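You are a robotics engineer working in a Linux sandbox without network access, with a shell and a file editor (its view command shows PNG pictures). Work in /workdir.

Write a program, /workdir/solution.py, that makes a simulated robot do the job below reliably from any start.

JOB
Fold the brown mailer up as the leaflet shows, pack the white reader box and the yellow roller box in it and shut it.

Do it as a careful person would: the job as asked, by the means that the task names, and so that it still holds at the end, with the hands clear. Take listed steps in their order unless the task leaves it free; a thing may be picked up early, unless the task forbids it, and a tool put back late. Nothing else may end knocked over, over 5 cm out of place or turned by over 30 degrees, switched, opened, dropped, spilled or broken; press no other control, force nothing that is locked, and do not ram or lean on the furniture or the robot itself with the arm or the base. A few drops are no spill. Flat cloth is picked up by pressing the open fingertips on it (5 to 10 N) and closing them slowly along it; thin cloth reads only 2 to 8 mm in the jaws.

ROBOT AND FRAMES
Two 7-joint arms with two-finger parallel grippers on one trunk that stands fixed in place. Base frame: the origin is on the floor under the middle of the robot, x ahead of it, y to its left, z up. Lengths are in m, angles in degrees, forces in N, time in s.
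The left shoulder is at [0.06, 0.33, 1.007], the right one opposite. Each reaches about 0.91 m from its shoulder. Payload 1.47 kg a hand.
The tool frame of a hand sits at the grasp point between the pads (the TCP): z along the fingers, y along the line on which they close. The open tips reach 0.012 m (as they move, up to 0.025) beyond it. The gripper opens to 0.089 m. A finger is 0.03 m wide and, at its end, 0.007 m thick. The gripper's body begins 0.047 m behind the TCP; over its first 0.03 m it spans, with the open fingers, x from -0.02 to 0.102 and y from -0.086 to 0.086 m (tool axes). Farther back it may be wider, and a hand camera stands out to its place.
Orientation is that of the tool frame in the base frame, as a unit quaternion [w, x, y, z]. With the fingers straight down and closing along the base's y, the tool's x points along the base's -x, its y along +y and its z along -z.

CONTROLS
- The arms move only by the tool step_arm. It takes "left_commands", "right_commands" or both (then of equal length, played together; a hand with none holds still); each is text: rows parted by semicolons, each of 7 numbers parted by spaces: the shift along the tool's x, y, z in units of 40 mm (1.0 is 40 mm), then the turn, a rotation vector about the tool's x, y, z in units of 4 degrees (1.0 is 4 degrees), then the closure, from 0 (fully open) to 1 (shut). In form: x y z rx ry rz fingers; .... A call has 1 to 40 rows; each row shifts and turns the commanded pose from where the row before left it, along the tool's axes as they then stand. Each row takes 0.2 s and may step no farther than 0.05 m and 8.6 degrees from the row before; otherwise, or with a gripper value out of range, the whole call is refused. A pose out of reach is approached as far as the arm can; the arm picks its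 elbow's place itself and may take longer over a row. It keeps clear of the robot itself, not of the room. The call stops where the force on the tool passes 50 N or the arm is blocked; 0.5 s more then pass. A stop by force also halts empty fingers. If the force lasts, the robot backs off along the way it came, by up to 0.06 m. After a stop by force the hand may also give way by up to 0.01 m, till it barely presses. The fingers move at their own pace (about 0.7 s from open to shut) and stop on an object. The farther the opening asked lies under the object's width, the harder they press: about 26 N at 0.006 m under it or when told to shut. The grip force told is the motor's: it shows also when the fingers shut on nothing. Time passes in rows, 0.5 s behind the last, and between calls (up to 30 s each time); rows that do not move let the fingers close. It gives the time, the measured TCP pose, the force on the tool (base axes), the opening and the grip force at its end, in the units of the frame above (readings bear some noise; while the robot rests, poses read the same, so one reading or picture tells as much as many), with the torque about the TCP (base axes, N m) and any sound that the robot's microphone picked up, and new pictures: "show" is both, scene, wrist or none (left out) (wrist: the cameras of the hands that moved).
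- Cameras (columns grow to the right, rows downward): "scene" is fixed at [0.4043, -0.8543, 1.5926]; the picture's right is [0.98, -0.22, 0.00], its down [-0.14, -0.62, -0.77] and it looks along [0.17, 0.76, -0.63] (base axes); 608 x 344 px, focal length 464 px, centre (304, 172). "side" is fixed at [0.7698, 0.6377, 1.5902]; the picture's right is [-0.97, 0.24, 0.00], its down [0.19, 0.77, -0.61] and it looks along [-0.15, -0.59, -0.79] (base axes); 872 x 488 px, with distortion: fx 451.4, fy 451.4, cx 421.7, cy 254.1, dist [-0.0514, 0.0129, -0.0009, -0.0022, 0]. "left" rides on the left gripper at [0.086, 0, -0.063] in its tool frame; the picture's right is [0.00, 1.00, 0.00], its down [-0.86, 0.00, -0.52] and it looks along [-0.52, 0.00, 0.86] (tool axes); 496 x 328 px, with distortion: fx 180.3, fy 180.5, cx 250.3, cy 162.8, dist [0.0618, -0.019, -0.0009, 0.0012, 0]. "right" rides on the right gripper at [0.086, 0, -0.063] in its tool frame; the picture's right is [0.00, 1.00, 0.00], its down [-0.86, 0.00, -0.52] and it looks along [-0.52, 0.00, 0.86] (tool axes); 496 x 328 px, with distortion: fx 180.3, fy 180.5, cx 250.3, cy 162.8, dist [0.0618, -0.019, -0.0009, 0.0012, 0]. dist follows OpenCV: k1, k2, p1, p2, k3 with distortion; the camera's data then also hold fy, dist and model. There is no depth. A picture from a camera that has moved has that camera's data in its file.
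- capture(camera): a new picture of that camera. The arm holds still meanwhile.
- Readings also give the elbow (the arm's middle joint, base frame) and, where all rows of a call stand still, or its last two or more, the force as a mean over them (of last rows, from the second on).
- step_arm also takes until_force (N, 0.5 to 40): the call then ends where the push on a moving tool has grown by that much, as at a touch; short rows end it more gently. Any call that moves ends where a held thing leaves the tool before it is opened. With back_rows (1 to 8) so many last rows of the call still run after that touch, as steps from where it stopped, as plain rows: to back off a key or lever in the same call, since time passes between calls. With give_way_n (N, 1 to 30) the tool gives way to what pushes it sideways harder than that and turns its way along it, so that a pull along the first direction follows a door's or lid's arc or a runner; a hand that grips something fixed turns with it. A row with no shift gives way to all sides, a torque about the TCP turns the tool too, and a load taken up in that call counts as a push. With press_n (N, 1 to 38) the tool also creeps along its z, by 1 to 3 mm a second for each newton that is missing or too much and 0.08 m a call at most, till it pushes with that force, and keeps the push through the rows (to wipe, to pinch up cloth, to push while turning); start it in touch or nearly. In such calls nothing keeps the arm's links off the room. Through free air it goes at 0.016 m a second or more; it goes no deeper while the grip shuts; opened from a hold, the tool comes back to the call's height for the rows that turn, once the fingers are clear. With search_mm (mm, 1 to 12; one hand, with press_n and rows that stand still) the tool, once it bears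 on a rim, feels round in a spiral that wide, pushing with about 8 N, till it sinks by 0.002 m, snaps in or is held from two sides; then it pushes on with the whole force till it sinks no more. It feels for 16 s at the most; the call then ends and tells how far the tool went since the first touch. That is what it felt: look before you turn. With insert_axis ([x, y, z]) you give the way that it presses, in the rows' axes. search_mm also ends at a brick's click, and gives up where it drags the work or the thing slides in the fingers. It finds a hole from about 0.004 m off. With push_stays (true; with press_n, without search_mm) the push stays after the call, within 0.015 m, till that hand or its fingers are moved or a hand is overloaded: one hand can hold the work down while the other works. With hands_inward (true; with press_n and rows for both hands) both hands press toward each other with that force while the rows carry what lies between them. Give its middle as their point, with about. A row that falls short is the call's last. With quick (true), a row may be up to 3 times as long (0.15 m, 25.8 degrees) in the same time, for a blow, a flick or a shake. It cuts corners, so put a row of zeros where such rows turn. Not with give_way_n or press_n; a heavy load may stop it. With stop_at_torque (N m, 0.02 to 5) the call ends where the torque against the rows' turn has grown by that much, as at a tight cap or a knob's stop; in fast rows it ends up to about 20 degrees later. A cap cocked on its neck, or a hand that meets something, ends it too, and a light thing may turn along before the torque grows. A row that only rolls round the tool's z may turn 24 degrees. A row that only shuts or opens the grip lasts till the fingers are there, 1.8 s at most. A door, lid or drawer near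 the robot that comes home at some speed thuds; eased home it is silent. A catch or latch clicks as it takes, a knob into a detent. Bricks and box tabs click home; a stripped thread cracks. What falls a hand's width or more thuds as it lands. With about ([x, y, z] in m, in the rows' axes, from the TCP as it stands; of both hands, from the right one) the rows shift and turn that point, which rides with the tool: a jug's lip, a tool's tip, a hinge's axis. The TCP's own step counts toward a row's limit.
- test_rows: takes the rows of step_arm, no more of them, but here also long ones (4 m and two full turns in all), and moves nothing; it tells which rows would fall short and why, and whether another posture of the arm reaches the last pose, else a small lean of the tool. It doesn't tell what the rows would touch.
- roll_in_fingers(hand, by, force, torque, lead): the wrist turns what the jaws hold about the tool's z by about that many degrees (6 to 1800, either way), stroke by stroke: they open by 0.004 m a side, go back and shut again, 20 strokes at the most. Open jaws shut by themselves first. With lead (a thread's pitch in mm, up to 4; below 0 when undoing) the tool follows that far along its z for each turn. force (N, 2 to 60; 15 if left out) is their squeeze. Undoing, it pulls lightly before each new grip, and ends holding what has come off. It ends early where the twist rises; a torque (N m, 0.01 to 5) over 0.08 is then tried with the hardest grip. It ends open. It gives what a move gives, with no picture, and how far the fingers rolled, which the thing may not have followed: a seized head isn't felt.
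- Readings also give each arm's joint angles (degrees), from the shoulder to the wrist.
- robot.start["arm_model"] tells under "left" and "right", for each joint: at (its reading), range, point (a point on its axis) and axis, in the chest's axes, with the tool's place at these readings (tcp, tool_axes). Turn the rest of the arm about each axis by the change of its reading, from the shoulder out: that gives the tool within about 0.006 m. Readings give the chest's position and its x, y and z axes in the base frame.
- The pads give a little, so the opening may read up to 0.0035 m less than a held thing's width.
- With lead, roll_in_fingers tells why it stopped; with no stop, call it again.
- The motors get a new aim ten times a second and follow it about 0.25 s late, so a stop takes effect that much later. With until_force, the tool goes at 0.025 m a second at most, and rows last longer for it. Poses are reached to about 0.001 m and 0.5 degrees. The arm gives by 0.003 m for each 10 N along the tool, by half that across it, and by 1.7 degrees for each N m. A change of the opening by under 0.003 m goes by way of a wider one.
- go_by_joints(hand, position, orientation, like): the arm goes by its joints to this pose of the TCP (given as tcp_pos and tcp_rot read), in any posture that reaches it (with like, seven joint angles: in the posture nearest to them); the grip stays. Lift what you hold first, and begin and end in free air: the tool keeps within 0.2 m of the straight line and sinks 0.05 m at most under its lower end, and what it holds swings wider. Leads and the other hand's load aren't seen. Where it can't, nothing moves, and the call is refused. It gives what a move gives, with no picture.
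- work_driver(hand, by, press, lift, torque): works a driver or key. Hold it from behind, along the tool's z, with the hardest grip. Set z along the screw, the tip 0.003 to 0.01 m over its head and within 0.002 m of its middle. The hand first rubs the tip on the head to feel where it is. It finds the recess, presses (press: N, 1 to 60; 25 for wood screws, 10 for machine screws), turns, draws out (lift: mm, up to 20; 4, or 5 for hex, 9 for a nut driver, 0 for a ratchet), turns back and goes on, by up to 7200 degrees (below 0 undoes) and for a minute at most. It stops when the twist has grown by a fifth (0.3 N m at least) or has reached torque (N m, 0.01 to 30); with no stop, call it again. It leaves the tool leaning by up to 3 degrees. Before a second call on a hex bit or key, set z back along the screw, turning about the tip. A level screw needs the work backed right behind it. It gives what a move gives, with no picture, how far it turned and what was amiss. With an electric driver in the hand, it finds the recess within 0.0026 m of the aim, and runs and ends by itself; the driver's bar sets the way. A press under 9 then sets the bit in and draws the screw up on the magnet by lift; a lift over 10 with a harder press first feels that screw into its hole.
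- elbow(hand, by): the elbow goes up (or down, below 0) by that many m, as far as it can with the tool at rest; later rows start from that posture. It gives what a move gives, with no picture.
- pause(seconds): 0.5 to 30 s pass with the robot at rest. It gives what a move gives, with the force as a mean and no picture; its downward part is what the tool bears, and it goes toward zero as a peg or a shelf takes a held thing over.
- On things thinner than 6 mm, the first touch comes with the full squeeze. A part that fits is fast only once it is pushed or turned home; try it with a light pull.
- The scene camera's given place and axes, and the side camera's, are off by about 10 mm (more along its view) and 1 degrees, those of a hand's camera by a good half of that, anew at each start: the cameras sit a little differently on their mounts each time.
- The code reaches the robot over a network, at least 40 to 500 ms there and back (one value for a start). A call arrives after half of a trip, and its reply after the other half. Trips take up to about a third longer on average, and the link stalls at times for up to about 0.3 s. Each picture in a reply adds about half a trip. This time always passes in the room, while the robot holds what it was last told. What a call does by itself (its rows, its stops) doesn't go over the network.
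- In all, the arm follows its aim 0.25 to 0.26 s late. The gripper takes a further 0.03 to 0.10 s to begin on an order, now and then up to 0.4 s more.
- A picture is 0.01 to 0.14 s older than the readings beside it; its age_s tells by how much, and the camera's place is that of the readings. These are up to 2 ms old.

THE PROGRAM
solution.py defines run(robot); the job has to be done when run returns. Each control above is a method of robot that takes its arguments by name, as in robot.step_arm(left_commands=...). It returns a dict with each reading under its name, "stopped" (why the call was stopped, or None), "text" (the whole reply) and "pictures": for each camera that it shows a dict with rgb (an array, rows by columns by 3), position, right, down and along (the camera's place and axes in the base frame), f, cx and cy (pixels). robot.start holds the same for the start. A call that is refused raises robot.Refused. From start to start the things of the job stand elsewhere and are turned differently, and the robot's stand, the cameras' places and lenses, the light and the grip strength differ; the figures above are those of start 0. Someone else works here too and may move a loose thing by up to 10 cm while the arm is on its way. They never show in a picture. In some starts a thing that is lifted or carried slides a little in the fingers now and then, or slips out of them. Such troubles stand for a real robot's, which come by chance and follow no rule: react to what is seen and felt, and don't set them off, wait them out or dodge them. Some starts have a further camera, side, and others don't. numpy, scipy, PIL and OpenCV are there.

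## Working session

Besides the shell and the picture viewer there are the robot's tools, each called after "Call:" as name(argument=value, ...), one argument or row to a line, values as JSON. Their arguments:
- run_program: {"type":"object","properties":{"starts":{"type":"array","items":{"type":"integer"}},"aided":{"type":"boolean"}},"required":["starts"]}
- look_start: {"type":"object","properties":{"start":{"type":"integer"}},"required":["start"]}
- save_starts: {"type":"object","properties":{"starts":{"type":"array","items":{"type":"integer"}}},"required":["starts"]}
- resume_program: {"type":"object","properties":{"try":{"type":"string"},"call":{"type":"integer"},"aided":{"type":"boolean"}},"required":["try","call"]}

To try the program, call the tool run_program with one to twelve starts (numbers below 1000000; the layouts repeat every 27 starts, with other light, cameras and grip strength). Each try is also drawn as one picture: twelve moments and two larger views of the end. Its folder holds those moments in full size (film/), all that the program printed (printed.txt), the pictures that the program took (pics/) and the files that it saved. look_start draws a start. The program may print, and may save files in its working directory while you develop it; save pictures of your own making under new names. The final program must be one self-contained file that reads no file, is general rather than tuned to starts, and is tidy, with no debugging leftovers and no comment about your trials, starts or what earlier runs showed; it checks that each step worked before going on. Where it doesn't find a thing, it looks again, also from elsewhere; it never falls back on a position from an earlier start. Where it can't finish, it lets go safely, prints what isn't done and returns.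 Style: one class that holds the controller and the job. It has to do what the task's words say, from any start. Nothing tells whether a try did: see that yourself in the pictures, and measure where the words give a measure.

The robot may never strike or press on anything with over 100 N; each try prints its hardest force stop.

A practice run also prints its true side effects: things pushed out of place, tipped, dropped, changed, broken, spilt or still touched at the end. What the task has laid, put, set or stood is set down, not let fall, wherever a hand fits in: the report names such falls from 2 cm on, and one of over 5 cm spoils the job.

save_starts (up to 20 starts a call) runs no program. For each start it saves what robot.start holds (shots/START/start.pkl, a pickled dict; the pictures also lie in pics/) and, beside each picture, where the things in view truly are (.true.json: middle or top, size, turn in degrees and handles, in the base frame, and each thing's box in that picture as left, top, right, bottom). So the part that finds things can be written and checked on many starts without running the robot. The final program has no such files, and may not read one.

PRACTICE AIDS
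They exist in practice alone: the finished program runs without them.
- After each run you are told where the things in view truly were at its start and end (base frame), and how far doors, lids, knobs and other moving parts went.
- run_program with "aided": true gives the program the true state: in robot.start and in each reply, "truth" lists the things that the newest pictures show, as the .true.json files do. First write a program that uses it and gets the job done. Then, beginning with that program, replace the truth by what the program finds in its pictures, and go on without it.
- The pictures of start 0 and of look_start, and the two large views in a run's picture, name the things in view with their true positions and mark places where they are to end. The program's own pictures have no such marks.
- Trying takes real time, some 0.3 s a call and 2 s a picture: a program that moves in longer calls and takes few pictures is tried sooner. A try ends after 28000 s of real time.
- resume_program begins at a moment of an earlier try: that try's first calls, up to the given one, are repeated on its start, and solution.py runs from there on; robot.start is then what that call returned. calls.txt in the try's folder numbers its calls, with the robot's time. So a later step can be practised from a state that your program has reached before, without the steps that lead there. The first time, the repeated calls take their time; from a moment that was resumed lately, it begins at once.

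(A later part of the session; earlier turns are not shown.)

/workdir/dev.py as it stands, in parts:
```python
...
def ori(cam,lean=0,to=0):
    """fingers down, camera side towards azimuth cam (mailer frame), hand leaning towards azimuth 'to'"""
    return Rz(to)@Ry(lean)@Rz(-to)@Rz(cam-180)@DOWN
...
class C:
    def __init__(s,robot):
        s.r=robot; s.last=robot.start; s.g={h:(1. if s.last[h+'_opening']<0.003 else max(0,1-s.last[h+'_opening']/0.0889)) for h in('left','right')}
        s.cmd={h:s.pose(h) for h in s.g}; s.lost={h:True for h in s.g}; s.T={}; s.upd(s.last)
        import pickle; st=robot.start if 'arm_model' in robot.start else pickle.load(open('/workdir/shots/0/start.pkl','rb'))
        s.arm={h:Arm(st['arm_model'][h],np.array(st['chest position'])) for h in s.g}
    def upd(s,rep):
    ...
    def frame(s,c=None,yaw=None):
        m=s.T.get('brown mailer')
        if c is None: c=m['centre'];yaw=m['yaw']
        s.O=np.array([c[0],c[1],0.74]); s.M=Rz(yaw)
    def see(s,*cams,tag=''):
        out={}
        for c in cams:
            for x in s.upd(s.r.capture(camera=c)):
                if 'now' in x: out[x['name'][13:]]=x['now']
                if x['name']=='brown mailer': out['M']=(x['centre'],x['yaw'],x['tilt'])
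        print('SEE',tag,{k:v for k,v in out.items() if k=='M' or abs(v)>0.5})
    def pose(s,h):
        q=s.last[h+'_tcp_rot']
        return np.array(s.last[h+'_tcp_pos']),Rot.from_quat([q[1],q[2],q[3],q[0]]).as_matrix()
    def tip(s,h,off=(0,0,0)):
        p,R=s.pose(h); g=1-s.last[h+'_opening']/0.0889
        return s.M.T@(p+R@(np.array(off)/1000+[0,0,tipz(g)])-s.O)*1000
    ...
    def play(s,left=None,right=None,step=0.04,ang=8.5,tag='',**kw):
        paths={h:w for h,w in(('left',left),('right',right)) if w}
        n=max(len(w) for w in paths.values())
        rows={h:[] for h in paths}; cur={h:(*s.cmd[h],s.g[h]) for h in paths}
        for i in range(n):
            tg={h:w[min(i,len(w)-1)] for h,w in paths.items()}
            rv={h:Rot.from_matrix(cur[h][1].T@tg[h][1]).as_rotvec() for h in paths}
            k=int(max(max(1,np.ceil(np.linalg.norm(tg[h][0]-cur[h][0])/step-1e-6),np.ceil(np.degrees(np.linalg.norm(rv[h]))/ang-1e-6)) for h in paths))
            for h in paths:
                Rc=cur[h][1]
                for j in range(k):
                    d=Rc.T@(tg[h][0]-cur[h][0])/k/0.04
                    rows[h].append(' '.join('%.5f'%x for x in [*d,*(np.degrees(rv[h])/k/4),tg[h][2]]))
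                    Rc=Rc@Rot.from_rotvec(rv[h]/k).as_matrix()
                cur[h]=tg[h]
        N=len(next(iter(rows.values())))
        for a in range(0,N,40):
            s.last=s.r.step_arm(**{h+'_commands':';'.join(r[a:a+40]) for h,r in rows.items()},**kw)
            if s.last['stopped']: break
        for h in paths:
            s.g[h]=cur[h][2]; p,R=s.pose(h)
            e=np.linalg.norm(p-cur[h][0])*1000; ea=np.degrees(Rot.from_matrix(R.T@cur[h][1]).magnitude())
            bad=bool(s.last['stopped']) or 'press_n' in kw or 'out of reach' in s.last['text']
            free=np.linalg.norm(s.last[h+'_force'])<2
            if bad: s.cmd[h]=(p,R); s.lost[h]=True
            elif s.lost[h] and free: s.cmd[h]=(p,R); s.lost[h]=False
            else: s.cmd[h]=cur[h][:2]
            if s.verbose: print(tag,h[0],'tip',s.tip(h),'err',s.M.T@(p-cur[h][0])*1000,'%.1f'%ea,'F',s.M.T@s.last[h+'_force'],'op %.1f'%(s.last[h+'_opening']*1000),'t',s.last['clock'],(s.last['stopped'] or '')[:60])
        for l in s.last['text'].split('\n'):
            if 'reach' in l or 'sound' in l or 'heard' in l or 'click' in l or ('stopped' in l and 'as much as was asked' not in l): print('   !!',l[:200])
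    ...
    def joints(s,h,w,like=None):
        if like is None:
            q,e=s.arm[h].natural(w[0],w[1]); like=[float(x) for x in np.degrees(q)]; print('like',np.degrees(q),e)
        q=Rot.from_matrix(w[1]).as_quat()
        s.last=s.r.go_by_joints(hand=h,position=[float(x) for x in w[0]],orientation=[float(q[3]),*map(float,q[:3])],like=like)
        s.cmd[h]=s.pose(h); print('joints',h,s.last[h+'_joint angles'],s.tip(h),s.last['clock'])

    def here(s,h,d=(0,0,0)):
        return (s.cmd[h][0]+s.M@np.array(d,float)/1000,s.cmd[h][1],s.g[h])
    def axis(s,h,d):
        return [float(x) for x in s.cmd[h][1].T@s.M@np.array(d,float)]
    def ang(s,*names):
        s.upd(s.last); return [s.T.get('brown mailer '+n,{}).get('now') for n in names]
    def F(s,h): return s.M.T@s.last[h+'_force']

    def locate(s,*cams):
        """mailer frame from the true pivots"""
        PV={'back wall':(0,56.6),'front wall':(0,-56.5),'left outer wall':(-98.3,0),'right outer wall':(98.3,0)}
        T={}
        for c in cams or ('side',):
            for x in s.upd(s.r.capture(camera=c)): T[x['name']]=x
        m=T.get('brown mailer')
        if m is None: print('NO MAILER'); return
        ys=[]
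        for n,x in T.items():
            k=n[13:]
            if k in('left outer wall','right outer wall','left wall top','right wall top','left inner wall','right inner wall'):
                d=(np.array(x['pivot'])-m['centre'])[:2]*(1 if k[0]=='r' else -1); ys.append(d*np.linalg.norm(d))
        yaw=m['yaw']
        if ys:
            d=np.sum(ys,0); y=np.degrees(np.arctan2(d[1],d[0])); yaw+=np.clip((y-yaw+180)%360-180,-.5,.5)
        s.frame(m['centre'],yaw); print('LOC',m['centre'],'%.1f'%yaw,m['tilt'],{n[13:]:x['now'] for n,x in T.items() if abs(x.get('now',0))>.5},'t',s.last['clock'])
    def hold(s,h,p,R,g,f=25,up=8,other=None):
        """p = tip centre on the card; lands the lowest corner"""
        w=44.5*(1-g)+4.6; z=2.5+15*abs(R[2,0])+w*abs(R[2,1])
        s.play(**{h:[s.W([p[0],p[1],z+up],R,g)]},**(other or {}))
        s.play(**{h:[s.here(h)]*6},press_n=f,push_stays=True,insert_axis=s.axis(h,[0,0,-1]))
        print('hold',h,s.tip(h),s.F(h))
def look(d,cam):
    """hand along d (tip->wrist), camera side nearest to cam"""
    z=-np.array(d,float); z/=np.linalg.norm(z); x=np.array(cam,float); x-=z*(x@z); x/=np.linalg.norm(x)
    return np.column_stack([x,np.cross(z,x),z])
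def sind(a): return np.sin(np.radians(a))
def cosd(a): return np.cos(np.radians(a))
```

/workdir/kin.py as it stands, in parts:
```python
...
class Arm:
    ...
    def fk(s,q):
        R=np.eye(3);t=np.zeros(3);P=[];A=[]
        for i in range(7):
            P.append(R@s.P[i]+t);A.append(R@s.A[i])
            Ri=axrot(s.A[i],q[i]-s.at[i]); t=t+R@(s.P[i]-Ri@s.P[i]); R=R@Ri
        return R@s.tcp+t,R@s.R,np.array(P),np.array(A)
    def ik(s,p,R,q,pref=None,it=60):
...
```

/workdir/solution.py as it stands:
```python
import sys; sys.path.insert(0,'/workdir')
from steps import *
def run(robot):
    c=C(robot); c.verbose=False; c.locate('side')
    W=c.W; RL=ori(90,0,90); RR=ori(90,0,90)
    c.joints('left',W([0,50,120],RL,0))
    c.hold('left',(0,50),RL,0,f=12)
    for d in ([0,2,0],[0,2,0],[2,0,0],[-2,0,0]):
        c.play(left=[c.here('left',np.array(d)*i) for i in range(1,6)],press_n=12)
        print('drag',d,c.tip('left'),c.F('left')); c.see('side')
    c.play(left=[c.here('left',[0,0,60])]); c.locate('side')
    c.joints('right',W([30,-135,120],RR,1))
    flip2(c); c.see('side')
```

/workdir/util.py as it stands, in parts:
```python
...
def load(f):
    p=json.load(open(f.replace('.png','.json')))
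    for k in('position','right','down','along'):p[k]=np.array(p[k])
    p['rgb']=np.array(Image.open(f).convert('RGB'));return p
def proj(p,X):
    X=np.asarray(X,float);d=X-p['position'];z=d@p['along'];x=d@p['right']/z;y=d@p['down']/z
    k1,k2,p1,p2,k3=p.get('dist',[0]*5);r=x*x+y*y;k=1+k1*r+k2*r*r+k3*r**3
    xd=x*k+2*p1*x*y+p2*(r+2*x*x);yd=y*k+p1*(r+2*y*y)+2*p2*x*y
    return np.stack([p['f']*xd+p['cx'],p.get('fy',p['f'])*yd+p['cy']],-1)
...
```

View /workdir/v/a.png

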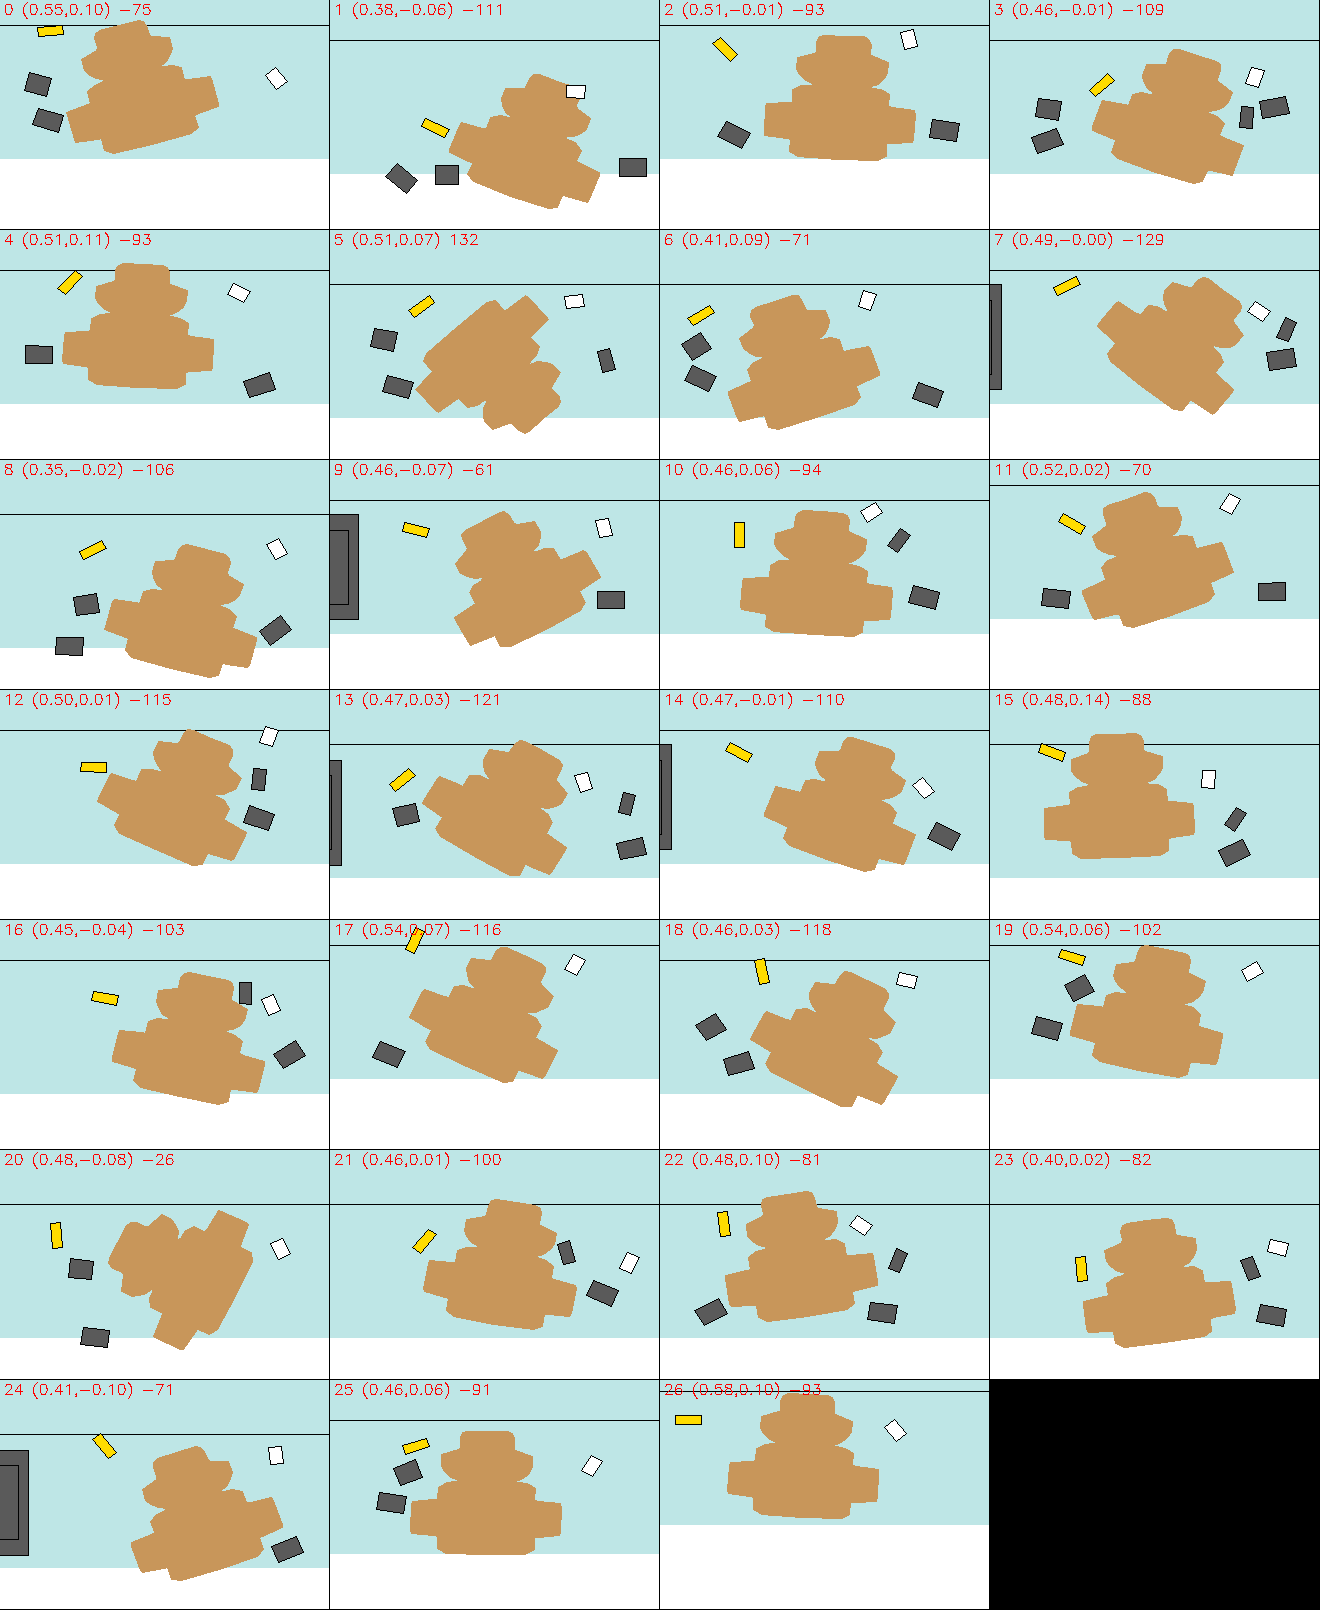

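```bash
cd /workdir && cat > mock.py <<'E'
"""kinematic stand-in for the robot: reports hand-hand / hand-table clearance, reach and joint limits per call"""
import numpy as np, pickle, sys, traceback
from scipy.spatial.transform import Rotation as Rot
from scipy.spatial import cKDTree
from kin import Arm
def boxpts(x,y,z,d=7):
    g=[np.linspace(a,b,max(2,int(np.ceil((b-a)/d))+1)) for a,b in(x,y,z)]
    P=np.stack(np.meshgrid(*g,indexing='ij'),-1); m=np.zeros(P.shape[:3],bool)
    m[[0,-1]]=1;m[:,[0,-1]]=1;m[:,:,[0,-1]]=1
    return P[m]
BODY=np.vstack([boxpts((-29,29),(-52,52),(-80,-45)),boxpts((-37,37),(-50,50),(-150,-80)),boxpts((-58,-33),(-18,18),(-112,-77)),
  boxpts((72,108),(-14,14),(-95,-60)),boxpts((37,58),(-5,5),(-122,-103)),boxpts((58,80),(-5,5),(-107,-88))])
def tipz(g):
    y=0.0889*(1-g)/2-0.0090
    return np.sqrt(0.055**2-y*y)-0.04204+0.012
def hand(g):
    w=44.45*(1-g); t=tipz(g)*1000; P=[BODY]
    for s in(1,-1):
        for B in (boxpts((-15,15),(w,w+4.6),(t-7.5,t),4),boxpts((-15,15),(w,w+11.5),(t-41,t-7.5),5),boxpts((-11,11),(w+4,w+22),(t-52,t-41)),boxpts((-9,9),(w+10,53+.77*w),(t-66-.2*w,t-52-.2*w))):
            P.append(B*[1,s,1])
    return np.vstack(P)/1000
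def seg(a,b,r): n=int(np.linalg.norm(b-a)/.012)+2; return np.c_[np.linspace(a,b,n),np.full(n,r)]
def links(arm,q):
    p,R,P,A=arm.fk(q); z=R[:,2]
    side=P[5]+A[5]*.07*arm.sg
    return np.vstack([seg(p-.16*z,p-.25*z,.039),seg(p-.245*z,P[5],.041),seg(P[5],side,.040),seg(side,side-A[4]*.09,.036),seg(side-A[4]*.09,P[5]-A[4]*.17,.04),seg(P[5]-A[4]*.17,P[5]-A[4]*.34,.047),seg(P[5]-A[4]*.34,P[3],.055),seg(P[3],P[0],.06)])
class Refused(Exception): pass
class Mock:
    Refused=Refused
    def __init__(s,start=25,verbose=True):
        s.start=pickle.load(open(f'/workdir/shots/{start}/start.pkl','rb')); st=s.start; s.verbose=verbose
        s.arm={h:Arm(st['arm_model'][h],np.array(st['chest position'])) for h in('left','right')}
        for h,a in s.arm.items(): a.sg=-1*np.sign(a.A[0][2]) if 0 else (1 if h=='right' else -1)
        s.q={h:np.radians(st[h+'_joint angles']) for h in s.arm}; s.g={h:0. for h in s.arm}; s.t=0; s.n=0
        s.cmd={h:s.arm[h].fk(s.q[h])[:2] for h in s.arm}; s.log=[]; s.obst=None
    def reply(s):
        r=dict(stopped=None,text='',clock=round(s.t,1),pictures={})
        for h in s.arm:
            p,R=s.cmd[h]; q=Rot.from_matrix(R).as_quat()
            r.update({h+'_tcp_pos':list(p),h+'_tcp_rot':[q[3],*q[:3]],h+'_force':[0,0,0],h+'_moment':[0,0,0],h+'_opening':.0889*(1-s.g[h]),h+'_grip_force':0,h+'_joint angles':list(np.round(np.degrees(s.q[h]),1))})
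        return r
    def clear(s):
        H={h:hand(s.g[h])@s.cmd[h][1].T+s.cmd[h][0] for h in s.arm}; L={h:links(s.arm[h],s.q[h]) for h in s.arm}
        T={h:cKDTree(H[h]) for h in H}
        d=T['left'].query(H['right'],distance_upper_bound=.1)[0].min()
        dl=min((T[a].query(L[b][:,:3])[0]-L[b][:,3]).min() for a,b in(('left','right'),('right','left')))
        dl=min(dl,(np.linalg.norm(L['left'][:,None,:3]-L['right'][None,:,:3],axis=2)-L['left'][:,None,3]-L['right'][None,:,3]).min())
        n=len(BODY)
        return [min(d,.099)*1000,dl*1000]+[(min(H[h][:n,2].min(),(L[h][:,2]-L[h][:,3]).min())-.74)*1000 for h in H]+[(min(H[h][:,0].min(),(L[h][:30,0]-L[h][:30,3]).min()))*1000 for h in H]
    def note(s,what,cl,err):
        s.n+=1; cl=np.min(cl,0); st=[f for f in traceback.extract_stack() if f.filename.endswith(('steps.py','solution.py')) and f.name not in('move','play','run','hold','call')]
        where='%s:%d'%(st[-1].name,st[-1].lineno) if st else ''
        s.log.append((where,cl,err,{h:np.degrees(s.q[h]) for h in s.q}))
        if s.verbose: print('%3d %-16s t%5.0f hands %3.0f arms %4.0f bodyz %4.0f %4.0f minx %4.0f %4.0f'%(s.n,where,s.t,*cl),'IKERR %.0f'%(err*1000) if err>.001 else '',*[np.round(np.degrees(s.q[h])).astype(int) for h in what])
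    def step_arm(s,**kw):
        rows={h:np.array([[float(x) for x in r.split()] for r in kw[h+'_commands'].split(';')]) for h in s.arm if kw.get(h+'_commands')}
        n=len(next(iter(rows.values()))); cl=[]; err=0
        for i in range(n):
            for h,r in rows.items():
                p,R=s.cmd[h]; assert np.linalg.norm(r[i,:3])<=1.2501 and np.linalg.norm(r[i,3:6])*4<=(24.01 if abs(r[i,3:5]).max()<1e-4 else 8.601),r[i]
                s.cmd[h]=(p+R@r[i,:3]*.04,R@Rot.from_rotvec(np.radians(r[i,3:6]*4)).as_matrix()); s.g[h]=r[i,6]
                s.q[h],e=s.arm[h].ik(*s.cmd[h],s.q[h],it=25); err=max(err,e)
            if i%2==1 or i==n-1: cl.append(s.clear())
        s.t+=.2*n+.9; s.note(rows,cl,err); return s.reply()
    def go_by_joints(s,hand,position,orientation,like):
        o=orientation; s.cmd[hand]=(np.array(position),Rot.from_quat([*o[1:],o[0]]).as_matrix())
        s.q[hand],e=s.arm[hand].ik(*s.cmd[hand],np.radians(like)); s.t+=4; s.note([hand],[s.clear()],e); return s.reply()
    def capture(s,camera): return s.reply()
    def pause(s,seconds): return s.reply()
E
python3 - <<'E'
import re
s=open('/workdir/dev.py').read()
s=s.replace("""        for a in range(0,N,40):
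            s.last=s.r.step_arm(**{h+'_commands':';'.join(r[a:a+40]) for h,r in rows.items()},**kw)
            if s.last['stopped']: break
""","""        for a in range(0,N,40):
            s.last=s.r.step_arm(**{h+'_commands':';'.join(r[a:a+40]) for h,r in rows.items()},**kw)
            if s.last['stopped']: break
        if 'held thing left' in (s.last['stopped'] or ''):
            print('   (left the tool: again)')
            for h in s.g: s.cmd[h]=s.pose(h) if h in paths else s.cmd[h]
            return s.play(left,right,step,ang,tag,**kw)
        if s.last['stopped'] and 'until_force' not in kw: print('STOP',s.last['stopped']); s.see('side'); raise SystemExit
""")
s=s.replace("""        m=T.get('brown mailer')
        if m is None: print('NO MAILER'); return
""","""        m=T.get('brown mailer')
        if m is None: print('NO MAILER') if hasattr(s.r,'work_driver') else 0; return
""")
s=s.replace("        print('SEE',tag","        if out: print('SEE',tag")
open('/workdir/dev.py','w').write(s)
E
cat > steps.py <<'E'
from dev import *
def settle(c,h,z,off):
    for k in range(3):
        e=z-c.tip(h,off)[2]
        if abs(e)<.25: break
        c.play(**{h:[c.here(h,[0,0,e])]})
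def flip(c,A=65,N=10):
    W=c.W; off=(15,0,0); RL=ori(90,15,90); RR=ori(90,1,90); U=30
    c.hold('left',(-15,92),RL,0,f=30,other=dict(right=[W([U,-122,1.2],RR,1,off)]))
    settle(c,'right',.4,off)
    c.play(right=[c.here('right')]*7,press_n=N,insert_axis=c.axis('right',[0,1,0]))
    t=c.tip('right',off);print('edge',t,c.F('right'),c.F('left'))
    r=min(56.5-t[1],175)
    P=lambda a,r:[U,56.5-r*cosd(a)-1.3*sind(a),1.2+r*sind(a)-1.3*cosd(a)]
    pre=lambda a:np.interp(a,[0,10,35,45,65],[0.5,1.5,2.5,5,20])
    c.play(right=[W(P(a,r-pre(a)),RR,1,off) for a in np.arange(2,A+1,3)])
    print('flip',c.tip('right',off),c.F('right'),c.F('left'),c.ang('front wall','back wall'))
    c.play(right=[W(P(a,r-20),RR,1,off) for a in (55,45)]+[W(P(35,r+5),RR,1,off),W(P(28,r+30),RR,1,off)])
    c.play(left=[c.here('left',[0,0,30]),W([-15,20,50],RL,0)])
    c.play(left=[W([-15,20,z],RL,0) for z in range(40,12,-4)])
def front(c,N=12):
    W=c.W; off=(15,0,0); RL=ori(90,15,90); RR=ori(90,1,90); U=25
    c.hold('left',(-15,20),RL,0,f=30,other=dict(right=[W([U,-128,15],RR,1,off)]))
    c.locate('side')
    c.play(right=[W([U,-122,1.2],RR,1,off)]); settle(c,'right',.4,off)
    c.play(right=[c.here('right')]*7,press_n=N,insert_axis=c.axis('right',[0,1,0]))
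    t=c.tip('right',off);print('edge',t,c.F('right'))
    P=lambda a,r,u=U:[u,-56.5-r*cosd(a)-1.3*sind(a),1.2+r*sind(a)-1.3*cosd(a)]
    r=min(-56.5-t[1],61)-2
    c.play(right=[W(P(a,r),RR,1,off) for a in range(4,57,4)])
    print('lift',c.F('right'),c.ang('front wall'))
    R2=ori(90,35,-90); U=70
    c.play(right=[W(P(56,70),RR,1,off),W(P(30,82,50),ori(90,15,-90),1,off),W([U,-130,20],R2,1,off)]+[W(P(a,52,U),R2,1,off) for a in range(20,151,10)])
    print('over',np.array(P(150,52,U)),c.tip('right',off),c.F('right'),c.ang('front wall','left front ear'))
    c.play(right=[W(P(a,54,U),R2,1,off) for a in range(135,70,-15)]+[W([U,-80,90],R2,1,off)])
    print('free',c.ang('front wall','left front ear','back wall'))
def arcpt(a,r,u): return np.array([u,56.5+r*cosd(a)+1.3*sind(a),1.2+r*sind(a)-1.3*cosd(a)])
def back1(c,A=80):
    W=c.W; RL=ori(90,25,-90); off=(15,0,0)
    R0=look([.62,-.15,.77],[-1,0,0]); R1=look([.94,-.1,.32],[-.3,0,1])
    c.play(left=[c.here('left',[0,0,25]),W([0,0,35],RL,0)],right=[W([140,-80,110],ori(90,15,-45),1),W([230,60,110],ori(140,20,0),1),W([150,232,90],R0,1,off)])
    c.hold('left',(0,0),RL,0,f=25,other=dict(right=[W([110,232,30],R0,1,off),W([72,228,35],R0,1,off)]))
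    print('under',c.F('right'),c.ang('back wall','lid'))
    c.play(right=[W(arcpt(a,r,70),Rot.from_matrix([R0,R1]).mean([1-k,k]).as_matrix(),1,off) for a,r,k in((20,182,.1),(30,182,.4),(40,182,.7),(50,182,1),(60,182,1),(70,182,1),(A,182,1))])
    print('up',c.F('right'),c.ang('back wall','lid','tuck flap','right lid wing')); c.see('side')
    c.play(right=[W(arcpt(a,182,70),R1,1,off) for a in (65,50,35)]+[W(arcpt(30,170,150),R1,1,off)])
    print('free',c.ang('back wall','lid','tuck flap','right lid wing'))
def begin(c):
    c.joints('left',c.W([-15,92,120],ori(90,15,90),0)); c.joints('right',c.W([30,-130,120],ori(90),1))
E
cat > m.py <<'E'
import sys; sys.path.insert(0,'/workdir')
from mock import Mock
from steps import *
r=Mock(); c=C(r); c.verbose=False; c.frame([.46,.057],-90)
import builtins,steps,dev
steps.print=dev.print=lambda *a,**k:None
for f in sys.argv[1:]: eval(f if '(' in f else f+'(c)')
E
python3 m.py begin flip front back1
```

```text
  1 begin:49         t    4 hands  99 arms  123 bodyz  162  207 minx  485  243  [25 33  0 86  6 75 23]
  2 begin:49         t    8 hands  82 arms   67 bodyz  162  189 minx  485  167  [ 53   2   0 129   0  49  53]
  3 flip:9           t   10 hands  85 arms   74 bodyz    3   70 minx  486  171  [25 42  0 90  7 62 21] [ 53  17   0 134   1  30  52]
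  4 flip:9           t   12 hands  87 arms   79 bodyz    3   70 minx  486  173  [25 42  0 90  7 62 21]
  5 settle:6         t   13 hands  87 arms   79 bodyz    3   69 minx  486  173  [ 53  17   0 134   1  30  52]
  6 flip:11          t   15 hands  87 arms   79 bodyz    3   69 minx  486  173  [ 53  17   0 134   1  30  52]
  7 flip:16          t   20 hands  45 arms  -26 bodyz    3   84 minx  486  177  [ 47  13  -4 111   2  57  42]
  8 flip:18          t   22 hands  53 arms   18 bodyz    3  165 minx  486  163  [ 53   4   0 131   1  46  53]
  9 flip:19          t   24 hands  28 arms   38 bodyz   23  165 minx  412  163  [ 28  27   1 108   8  59  24]
 10 flip:20          t   26 hands  31 arms   25 bodyz  -28  165 minx  413  163  [ 28  31   1 108   8  54  23]
 11 front:23         t   27 hands  22 arms   43 bodyz  -30   84 minx  413  166  [ 28  31   1 108   8  54  23] [ 54  15   1 134   1  32  53]
 12 front:23         t   29 hands  22 arms   45 bodyz  -30   84 minx  413  167  [ 28  31   1 108   8  54  23]
 13 front:25         t   31 hands  16 arms   44 bodyz  -30   70 minx  413  174  [ 53  17   1 133   1  30  53]
 14 settle:6         t   32 hands  16 arms   44 bodyz  -30   69 minx  413  174  [ 53  17   1 133   1  30  53]
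 15 front:26         t   34 hands  16 arms   44 bodyz  -30   69 minx  413  174  [ 53  17   1 133   1  30  53]
 16 front:30         t   38 hands   8 arms   12 bodyz  -30   77 minx  413  179  [ 51  13   0 128   1  39  50]
 17 front:33         t   43 hands  21 arms   25 bodyz  -30   51 minx  413  117  [ 61  17 -17 136 -84  20 125]
 18 front:35         t   45 hands  33 arms   28 bodyz  -30   80 minx  413  131  [ 66  -1 -12 147 -69  30 114]
 19 back1:41         t   49 hands  83 arms   46 bodyz  -91  107 minx  239  139  [ 64  16 -30 139 -48   9  83] [ 143  -59 -120   96  -18   34  -80]
 20 back1:42         t   50 hands  99 arms  179 bodyz -111   47 minx  243  488  [ 65  20 -32 139 -50   6  86] [ 156  -65 -126   92  -20   26  -75]
 21 back1:42         t   52 hands  99 arms  179 bodyz -111   52 minx  243  488  [ 65  20 -32 139 -50   6  86]
 22 back1:44         t   55 hands  67 arms  118 bodyz -111   84 minx  243  383  [121 -76 -99 129  -8  15 -83]
 23 back1:46         t   58 hands  90 arms  150 bodyz -111   48 minx  243  426  [ 128  -88 -107   99  -10   35  -95]
```

```bash
cd /workdir && python3 - <<'E'
s=open('mock.py').read()
s=s.replace("    side=P[5]+A[5]*.07*arm.sg\n","    A=A.copy(); A[4]*=-np.sign(A[4]@(P[3]-P[5])); side=P[5]+A[5]*.07*arm.sg\n")
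s=s.replace("s.q[h],it=25)","s.q[h],pref=s.q[h][2]*.8,it=25)")
open('mock.py','w').write(s)
E
cat > ov.py <<'E'
from mock import *; from util import *
m=Mock(0); print({h:np.round(a.A,2).tolist() for h,a in m.arm.items()})
ims=[]
for cam in('side','scene'):
    p=load(f'start0/pics/000_{cam}.png'); p['rgb']=m.start['pictures'][cam]['rgb']; im=p['rgb'][...,::-1].copy()
    for h in m.arm:
        L=links(m.arm[h],m.q[h])
        for x in L[::2]:
            c=proj(p,x[:3]); d=(x[:3]-p['position'])@p['along']; cv2.circle(im,tuple(np.int32(c)),int(p['f']*x[3]/d),(0,0,255) if h=='left' else (0,160,0),1)
    ims.append(cv2.resize(im,(872,488)))
cv2.imwrite('v/a.png',np.vstack(ims))
E
python3 ov.py
```

```text
{'left': [[0.0, 0.0, -1.0], [0.97, 0.24, 0.0], [0.13, -0.53, -0.84], [0.35, 0.82, -0.46], [-0.82, 0.5, 0.26], [0.52, 0.86, 0.0], [-0.0, -0.0, 1.0]], 'right': [[0.0, 0.0, 1.0], [0.55, 0.83, 0.0], [0.11, -0.07, 0.99], [0.6, 0.8, -0.01], [0.76, -0.56, -0.33], [0.6, 0.8, 0.0], [0.0, 0.0, -1.0]]}
```

View /workdir/v/a.png

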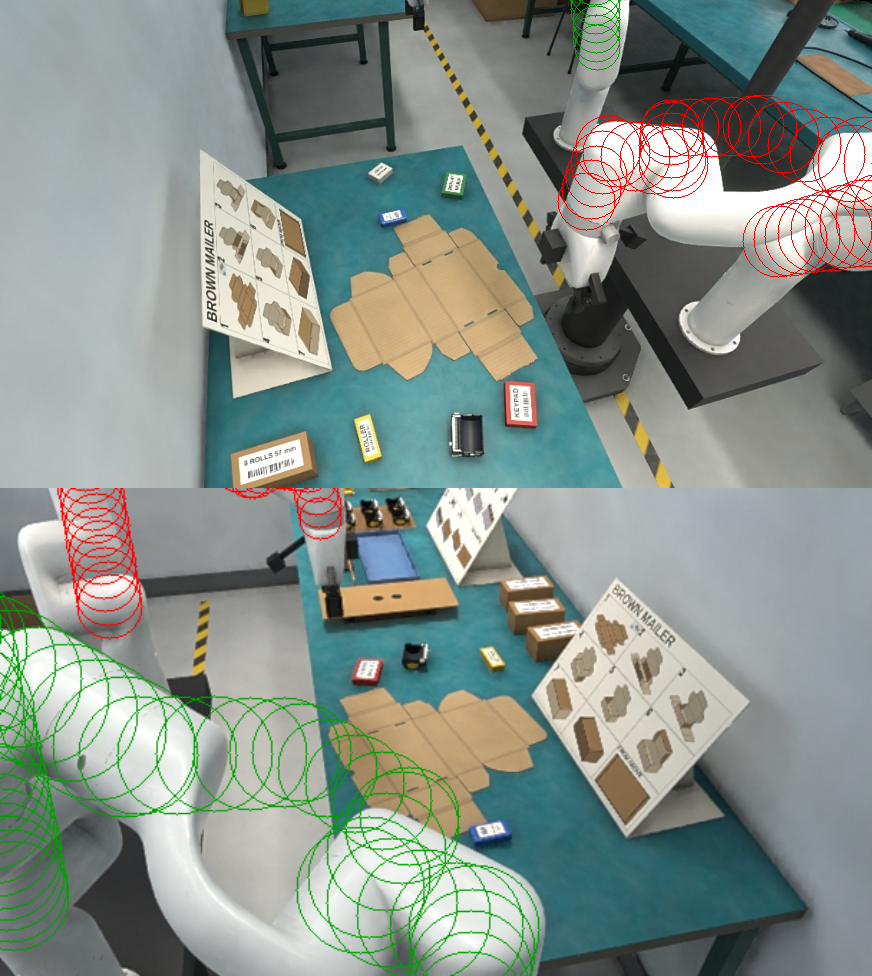

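```bash
cd /workdir && sed -i "s/a.sg=.*/a.sg=-1 if h=='right' else 1/; s/A\[5\]\*.07\*arm.sg/A[5]*.075*arm.sg/; s/seg(side,side-A\[4\]\*.09,.036),seg(side-A\[4\]\*.09,P\[5\]-A\[4\]\*.17,.04)/seg(side,side-A[4]*.08,.032),seg(side-A[4]*.08,P[5]-A[4]*.18,.038)/" mock.py && python3 m.py begin flip front back1
```

```text
  1 begin:49         t    4 hands  99 arms  190 bodyz  162  207 minx  510  317  [25 33  0 86  6 75 23]
  2 begin:49         t    8 hands  82 arms   93 bodyz  162  189 minx  510  243  [ 53   2   0 129   0  49  53]
  3 flip:9           t   10 hands  85 arms  110 bodyz   56   70 minx  509  240  [25 42  0 90  7 62 21] [ 53  17   0 134   2  30  52]
  4 flip:9           t   12 hands  87 arms  119 bodyz   56   70 minx  509  240  [25 42  0 90  7 62 21]
  5 settle:6         t   13 hands  87 arms  119 bodyz   56   69 minx  509  240  [ 53  17   0 134   2  30  52]
  6 flip:11          t   15 hands  87 arms  119 bodyz   56   69 minx  509  240  [ 53  17   0 134   2  30  52]
  7 flip:16          t   20 hands  45 arms   18 bodyz   56   84 minx  509  245  [ 43  13   0 111   1  57  43]
  8 flip:18          t   22 hands  53 arms   46 bodyz   56  165 minx  509  238  [ 54   4   0 131   1  46  53]
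  9 flip:19          t   24 hands  28 arms   61 bodyz   89  165 minx  439  238  [ 28  27   0 108   8  59  23]
 10 flip:20          t   26 hands  31 arms   60 bodyz   58  165 minx  438  238  [ 29  31   0 108   9  54  23]
 11 front:23         t   27 hands  22 arms   64 bodyz   56   84 minx  438  235  [ 29  31   0 108   9  54  23] [ 54  15   0 134   1  32  53]
 12 front:23         t   29 hands  22 arms   73 bodyz   56   84 minx  438  235  [ 29  31   0 108   9  54  23]
 13 front:25         t   31 hands  16 arms   74 bodyz   56   70 minx  438  240  [ 54  17   0 133   2  30  52]
 14 settle:6         t   32 hands  16 arms   75 bodyz   56   69 minx  438  240  [ 54  17   0 133   2  30  52]
 15 front:26         t   34 hands  16 arms   75 bodyz   56   69 minx  438  240  [ 54  17   0 133   2  30  52]
 16 front:30         t   38 hands   8 arms   28 bodyz   56   77 minx  438  247  [ 51  13   0 128   1  39  50]
 17 front:33         t   43 hands  21 arms   52 bodyz   56   51 minx  438  121  [ 45  16   0 136 -87  24 125]
 18 front:35         t   45 hands  33 arms   59 bodyz   56   80 minx  438  171  [ 54  -1   0 147 -68  30 114]
 19 back1:41         t   49 hands  83 arms  106 bodyz   68  107 minx  310  215  [ 34  15   0 137 -63  15  94] [   9   38    0   92   54   46 -122]
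 20 back1:42         t   50 hands  99 arms  193 bodyz   56   47 minx  310  486  [ 34  18   0 136 -70  14 100] [  18   46    0   88   60   39 -122]
 21 back1:42         t   52 hands  99 arms  193 bodyz   56   52 minx  310  486  [ 33  18   0 136 -70  14 100]
 22 back1:44         t   55 hands  67 arms  118 bodyz   56   84 minx  310  356  [  11   19    0  122   91   65 -140]
 23 back1:46         t   58 hands  90 arms  150 bodyz   56   48 minx  310  400  [   0   47    0   93   82   72 -140]
```

```bash
cd /workdir && cat >> dev.py <<'E'
CORN=np.array([[x,y,-h] for x in(-15,15) for y,h in((4.6,0),(-4.6,0),(11.5,7.5),(-11.5,7.5))])
def touch(p,n,R):
    """tip centre such that the closed fingers just reach the plane through p, pushing along n"""
    n=np.array(n,float); n/=np.linalg.norm(n)
    return np.array(p,float)-n*(CORN@R.T@n).max()
def mir(s,p): return np.array([s*p[0],*p[1:]],float)
def mirR(s,R): return R if s>0 else np.diag([-1.,1,1])@R@np.diag([1.,-1,1])
def slerp(A,B,k): return A@Rot.from_rotvec(k*Rot.from_matrix(A.T@B).as_rotvec()).as_matrix()
HAND={1:'right',-1:'left'}
E
python3 - <<'E'
s=open('/workdir/dev.py').read()
s=s.replace("np.ceil(np.degrees(np.linalg.norm(rv[h]))/ang-1e-6))","np.ceil(np.degrees(np.linalg.norm(rv[h]))/(23.5 if np.linalg.norm(rv[h][:2])<1e-5 else ang)-1e-6))")
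open('/workdir/dev.py','w').write(s)
s=open('/workdir/steps.py').read()
s=s[:s.index('def back1')]
s=s.replace("RL=ori(90,15,90); RR=ori(90,1,90); U=25","RL=ori(90,20,90); RR=ori(90,1,90); U=25").replace("c.hold('left',(-15,20)","c.hold('left',(-15,24)").replace("W([-15,20,50],RL,0)","W([-15,24,50],RL,0)").replace("W([-15,20,z],RL,0)","W([-15,24,z],RL,0)")
s+='''
def back(c,A=146):
    W=c.W; RL=ori(180,5,180)
    R0=look([.77,0,.64],[-1,0,0]); R1=look([.88,.15,.45],[-.3,0,1])
    T=lambda a,r,u,R:W(touch(arcpt(a,r,u),[0,-sind(a),cosd(a)],R),R,1)
    c.play(left=[c.here('left',[0,0,25]),W([-60,0,90],ori(120),.2),W([-205,0,70],RL,.2)],right=[W([140,-80,110],ori(90,15,-45),1),W([230,60,110],ori(140,20,0),1),W([150,228,90],R0,1)])
    c.hold('left',(-205,0),RL,.2,f=25,other=dict(right=[W([115,228,50],R0,1),W([100,228,34],R0,1),W([76,228,33],R0,1)]))
    print('under',c.F('right'),c.ang('back wall','lid'))
    c.play(right=[T(a,r,66,slerp(R0,R1,k)) for a,r,k in((25,182,.3),(35,182,.7),(45,182,1),(55,182,1),(65,182,1))])
    print('65',c.F('right'),c.ang('back wall','lid','tuck flap','right lid wing','left outer wall')); c.see('side')
    c.play(right=[T(a,r,60,R1) for a,r in((75,182),(85,180),(95,170),(105,158),(115,146),(125,135),(133,130),(140,130),(A,130),(A+4,130))])
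    print('over',c.F('right'),c.ang('back wall','lid','tuck flap','right lid wing','left outer wall','right back ear','front wall')); c.see('side')
    c.play(right=[T(a,r,60,R1) for a,r in((135,130),(120,140),(105,155),(90,165),(75,170),(65,170))]+[W([190,130,170],R1,1)])
    print('free',c.ang('back wall','lid','tuck flap','right lid wing','right back ear','front wall'))
def ear(c,s,k,E=150):
    """s side, k=+1 back, -1 front"""
    h=HAND[s]; W=lambda p,R:c.W(mir(s,p),mirR(s,R),1); names=[h+(' back' if k>0 else ' front')+' ear','back wall' if k>0 else 'front wall']
    z=24 if k>0 else 20
    def P(e,r,R,lean):
        n=np.array([-sind(e),-k*cosd(e),0]); p=np.array([95+r*cosd(e),k*(56.5+z*np.tan(np.radians(lean))-r*sind(e)),z])
        return touch(p-1.3*n,n,R)
    if k>0: RR=lambda e:ori(np.interp(e,[0,120],[0,-28]),30,np.interp(e,[0,150],[0,-60])); r=lambda e:np.interp(e,[0,60,100],[52,45,38])
    else: RR=lambda e:ori(0,12,0); r=lambda e:np.interp(e,[0,60,100],[46,42,38])
    ln=lambda e:np.interp(e,[0,90,150],[0,8,20])
    p0=P(0,r(0),RR(0),15)+[0,k*12,0]
    c.play(**{h:[W(p0+[60,0,90],RR(0)),W(p0+[25,0,45],RR(0)),W(p0,RR(0))]+[W(P(e,r(e),RR(e),ln(e)),RR(e)) for e in range(0,91,15)]})
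    print('ear90',c.F(h),c.ang(*names,h+' lid wing','lid'))
    c.play(**{h:[W(P(e,r(e),RR(e),ln(e)),RR(e)) for e in (105,120,135,E)]})
    print('earover',c.F(h),c.ang(*names,h+' lid wing','lid')); c.see('side')
    back=[P(e,r(e),RR(e),ln(e)) for e in (130,110,90,70)]
    c.play(**{h:[W(p,RR(e)) for p,e in zip(back,(130,110,90,70))]+[W(back[-1]+[45,-k*5,70],RR(70))]})
    print('earfree',c.ang(*names))
def begin(c):
    c.joints('left',c.W([-15,92,120],ori(90,15,90),0)); c.joints('right',c.W([30,-130,120],ori(90),1))
'''
open('/workdir/steps.py','w').write(s)
E
python3 m.py begin flip front back 'c.joints("right",c.W([220,100,130],ori(0,30,0),1))' 'ear(c,1,1)' 'ear(c,1,-1)' | tail -n +9
```

```text
  9 flip:19          t   24 hands  31 arms   64 bodyz   89  165 minx  442  238  [ 28  28   0 107   8  59  23]
 10 flip:20          t   26 hands  34 arms   60 bodyz   58  165 minx  442  238  [ 28  31   0 108   9  55  23]
 11 front:23         t   27 hands  32 arms   76 bodyz   46   84 minx  457  235  [ 27  35   0 102  10  62  21] [ 54  15   0 134   1  32  53]
 12 front:23         t   29 hands  34 arms   88 bodyz   46   84 minx  460  235  [ 27  35   0 102  10  62  21]
 13 front:25         t   31 hands  28 arms   88 bodyz   46   70 minx  460  240  [ 54  17   0 133   2  30  52]
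 14 settle:6         t   32 hands  28 arms   88 bodyz   46   69 minx  460  240  [ 54  17   0 133   2  30  52]
 15 front:26         t   34 hands  28 arms   88 bodyz   46   69 minx  460  240  [ 54  17   0 133   2  30  52]
 16 front:30         t   38 hands   8 arms   44 bodyz   46   77 minx  460  247  [ 51  13   0 128   1  39  50]
 17 front:33         t   43 hands  27 arms   62 bodyz   46   51 minx  460  121  [ 45  16   0 136 -87  24 125]
 18 front:35         t   45 hands  46 arms   72 bodyz   46   80 minx  460  171  [ 54  -1   0 147 -68  30 114]
 19 back:43          t   49 hands  94 arms  117 bodyz   59  110 minx  326  215  [  8   1   0 142   8  37  91] [   5   45    0   82   59   64 -118]
 20 back:44          t   51 hands  99 arms  324 bodyz   72   53 minx  329  519  [  8  10   0 143  11  27  88] [  13   53    0   78   64   57 -118]
 21 back:44          t   53 hands  99 arms  324 bodyz   72   53 minx  329  520  [  8  10   0 143  11  27  88]
 22 back:46          t   55 hands  99 arms  277 bodyz   72   89 minx  329  481  [  10   37    0   92   68   74 -122]
 23 back:48          t   58 hands  99 arms  237 bodyz   72   72 minx  329  296  [  18   18    0  135   84   63 -147]
 24 back:50          t   61 hands  99 arms  238 bodyz   72  123 minx  329  336  [  -3   31    0   98   61   83 -127]
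 25                  t   65 hands  99 arms  402 bodyz   72  149 minx  329  398  [  7  14   0 117  39  53  72]
 26 ear:63           t   68 hands  99 arms  282 bodyz   72   43 minx  329  249  [ 37  17   0 134  91   8  59]
 27 ear:65           t   70 hands  99 arms  221 bodyz   72   44 minx  329  235  [ 43  26   6 123 103 -12  60]
 28 ear:68           t   72 hands  99 arms  264 bodyz   72   43 minx  329  239  [ 24   0   1 144  58  21  78]
 29 ear:63           t   76 hands  99 arms  262 bodyz   72   80 minx  329  258  [ 34  15   0 135  23  26 103]
 30 ear:65           t   78 hands  99 arms  224 bodyz   72   80 minx  329  318  [ 38  17   0 132  22  26 109]
 31 ear:68           t   80 hands  99 arms  250 bodyz   72   80 minx  329  318  [ 26   0   0 139  18  37 101]
```

```bash
cd /workdir && sed -i 's/RR=ori(90,1,90); U=25/RR=ori(90,1,90); U=35/; s/ori(np.interp(e,\[0,120\],\[0,-28\]),30,np.interp(e,\[0,150\],\[0,-60\]))/ori(np.interp(e,[0,120],[0,-25]),np.interp(e,[0,45,135],[30,30,15]),np.interp(e,[0,60,150],[0,0,-70]))/' steps.py && cat > solution.py <<'E'
import sys; sys.path.insert(0,'/workdir')
from steps import *
def run(robot):
    c=C(robot); c.verbose=False; c.locate('side')
    begin(c); flip(c); front(c); c.locate('side'); back(c); c.locate('side')
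E
```

```text
(no output)
```

Call:
run_program(
  starts=[25],
  aided=true,
)

```text
start 25: the program ran to its end; ended at 73 s after 34 calls; force stops 0; side effects: spares left inner is still touched; picture: runs/019_start25/film.png
truly, at the start (base frame, m): brown mailer middle [0.459, 0.057, 0.741], turned -91.0 degrees; white reader box middle [0.629, -0.264, 0.749], turned 149.0 degrees; brown mailer inside top [0.463, 0.057, 0.743], turned -91.0 degrees; yellow roller box middle [0.692, 0.27, 0.749], turned 108.0 degrees; brown mailer left inner wall middle [0.461, 0.253, 0.741], turned to 0.0 degrees (shut 90.0, open 0.0); brown mailer left wall top middle [0.461, 0.22, 0.741], turned to 0.0 degrees (shut 90.0, open 0.0); brown mailer left outer wall middle [0.461, 0.186, 0.741], turned to -0.0 degrees (shut 90.0, open 0.0); brown mailer left front ear middle [0.375, 0.178, 0.741], turned to -0.0 degrees (shut 90.0, open 0.0); red keypad box middle [0.508, 0.344, 0.749], turned -99.0 degrees; brown mailer left back ear middle [0.546, 0.176, 0.741], turned to 0.0 degrees (shut 90.0, open 0.0); spare printer module middle [0.607, 0.294, 0.756], turned -68.0 degrees; brown mailer front wall middle [0.373, 0.058, 0.741], turned to 0.0 degrees (shut 90.0, open 0.0); brown mailer right inner wall middle [0.458, -0.139, 0.741], turned to 0.0 degrees (shut 90.0, open 0.0); brown mailer right wall top middle [0.458, -0.106, 0.741], turned to 0.0 degrees (shut 90.0, open 0.0); brown mailer left lid wing middle [0.633, 0.165, 0.741], turned to 0.0 degrees (shut 90.0, open 0.0); brown mailer back wall middle [0.547, 0.056, 0.741], turned to -0.0 degrees (shut 90.0, open 0.0)
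truly, at the end (base frame, m): brown mailer middle [0.466, 0.054, 0.742], turned -89.0 degrees; white reader box middle [0.629, -0.264, 0.749], turned 149.0 degrees; brown mailer inside top [0.47, 0.054, 0.743], turned -89.0 degrees; yellow roller box middle [0.692, 0.27, 0.749], turned 108.0 degrees; brown mailer left inner wall middle [0.461, 0.25, 0.741], turned to 0.1 degrees (shut 90.0, open 0.0); brown mailer left wall top middle [0.462, 0.217, 0.742], turned to -0.2 degrees (shut 90.0, open 0.0); brown mailer left outer wall middle [0.463, 0.183, 0.742], turned to -0.0 degrees (shut 90.0, open 0.0); red keypad box middle [0.508, 0.344, 0.749], turned -99.0 degrees; brown mailer left back ear middle [0.53, 0.175, 0.769], turned to -0.7 degrees (shut 90.0, open 0.0); brown mailer left front ear middle [0.377, 0.172, 0.742], turned to 1.3 degrees (shut 90.0, open 0.0); brown mailer right lid wing middle [0.559, -0.053, 0.853], turned to 0.0 degrees (shut 90.0, open 0.0); spare printer module middle [0.607, 0.294, 0.756], turned -68.0 degrees; brown mailer left lid wing middle [0.554, 0.166, 0.853], turned to 0.5 degrees (shut 90.0, open 0.0); blue battery middle [0.618, -0.196, 0.749], turned -84.0 degrees; brown mailer right back ear middle [0.536, -0.064, 0.769], turned to -0.7 degrees (shut 90.0, open 0.0); brown mailer tuck flap middle [0.576, 0.057, 0.931], turned to -0.2 degrees (shut 90.0, open 0.0)
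truly, parts that move: brown mailer left inner wall turns from 90 (shut) to 0 (open) degrees: 0 at the start, 0 to 0.7 on the way, 0.1 at the end; brown mailer left wall top turns from 90 (shut) to 0 (open) degrees: 0 at the start, -0.2 to 0.9 on the way, -0.2 at the end; brown mailer left outer wall turns from 90 (shut) to 0 (open) degrees: -0 at the start, -0 to 2 on the way, -0 at the end; brown mailer left front ear turns from 90 (shut) to 0 (open) degrees: -0 at the start, -0 to 1.4 on the way, 1.3 at the end; brown mailer left back ear turns from 90 (shut) to 0 (open) degrees: 0 at the start, -5 to 0.2 on the way, -0.7 at the end; brown mailer front wall turns from 90 (shut) to 0 (open) degrees: 0 at the start, 0 to 5.4 on the way, -0 at the end; brown mailer right inner wall turns from 90 (shut) to 0 (open) degrees: 0 at the start, 0 to 0 on the way, -0 at the end; brown mailer right wall top turns from 90 (shut) to 0 (open) degrees: 0 at the start, -0.1 to 0 on the way, -0.1 at the end
LOC [0.459, 0.057, 0.741] -90.5 0 {} t 0.0
like [25.1 33.   0.  85.6  6.4 75.2 22.2] 3.23701357265551e-08
joints left [24.8, 32.9, 0.4, 85.8, 6.2, 75.0, 22.3] [-15.3  91.6 119.6] 4.7
like [ 53.1   2.   -0.  129.1   0.   48.9  53.7] 2.7858778969710877e-08
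joints right [62.0, 2.0, -8.8, 129.3, 0.3, 48.6, 53.5] [  30.1 -130.5  131.5] 9.5
hold left [-13.4  93.9   5.8] [ -6.7 -14.7  29.8]
edge [  30.5 -115.9   -0.8] [ 1.9 -9.6  1.5] [ -4.1 -10.5  28. ]
flip [ 31.1  -4.8 141.4] [-0.3 -1.4  1.8] [-4.8 -9.5 29.2] [5.4, 66.5]
hold left [-13.5  23.9   7.6] [ -7.5 -13.2  31. ]
LOC [0.461, 0.056, 0.741] -90.3 0 {'back wall': 25.5, 'front wall': 1.2, 'left lid wing': 0.6} t 34.0
edge [  36.4 -115.8   -0.3] [  3.3 -12.3   5.6]
lift [ 0.1 -1.3 -0.3] [-0.0]
over [ 70.  -12.1  28.3] [ 70.3 -11.8  27.5] [ 0.2 -0.3 -0.7] [-0.0, 0.0]
free [-0.0, 0.0, 25.0]
LOC [0.466, 0.054, 0.741] -88.6 0 {'back wall': 25.0, 'right outer wall': 0.6, 'left lid wing': 0.6} t 52.2
hold left [-205.6    2.1    3.6] [ 0.7 -6.5 24.5]
under [0.1 0.1 0.4] [24.0, -0.2]
65 [0.8 1.  0.4] [24.0, 6.2, -0.0, 0.0, 2.0]
SEE  {'M': ([0.466, 0.054, 0.75], -89.0, 4), 'left inner wall': 0.7, 'left wall top': 0.9, 'left outer wall': 2.0, 'lid': 6.2, 'left front ear': 1.4}
over [0.6 2.9 2.4] [24.0, 20.2, -0.2, 0.0, -0.0, -3.7, -0.0]
SEE  {'M': ([0.466, 0.054, 0.742], -89.0, 0), 'lid': 20.1, 'left back ear': -5.0, 'right back ear': -4.9}
free [24.0, 20.1, -0.2, 0.0, -0.7, -0.0]
LOC [0.466, 0.054, 0.742] -88.6 0 {'left back ear': -0.7, 'left front ear': 1.3, 'right back ear': -0.7} t 72.2
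```

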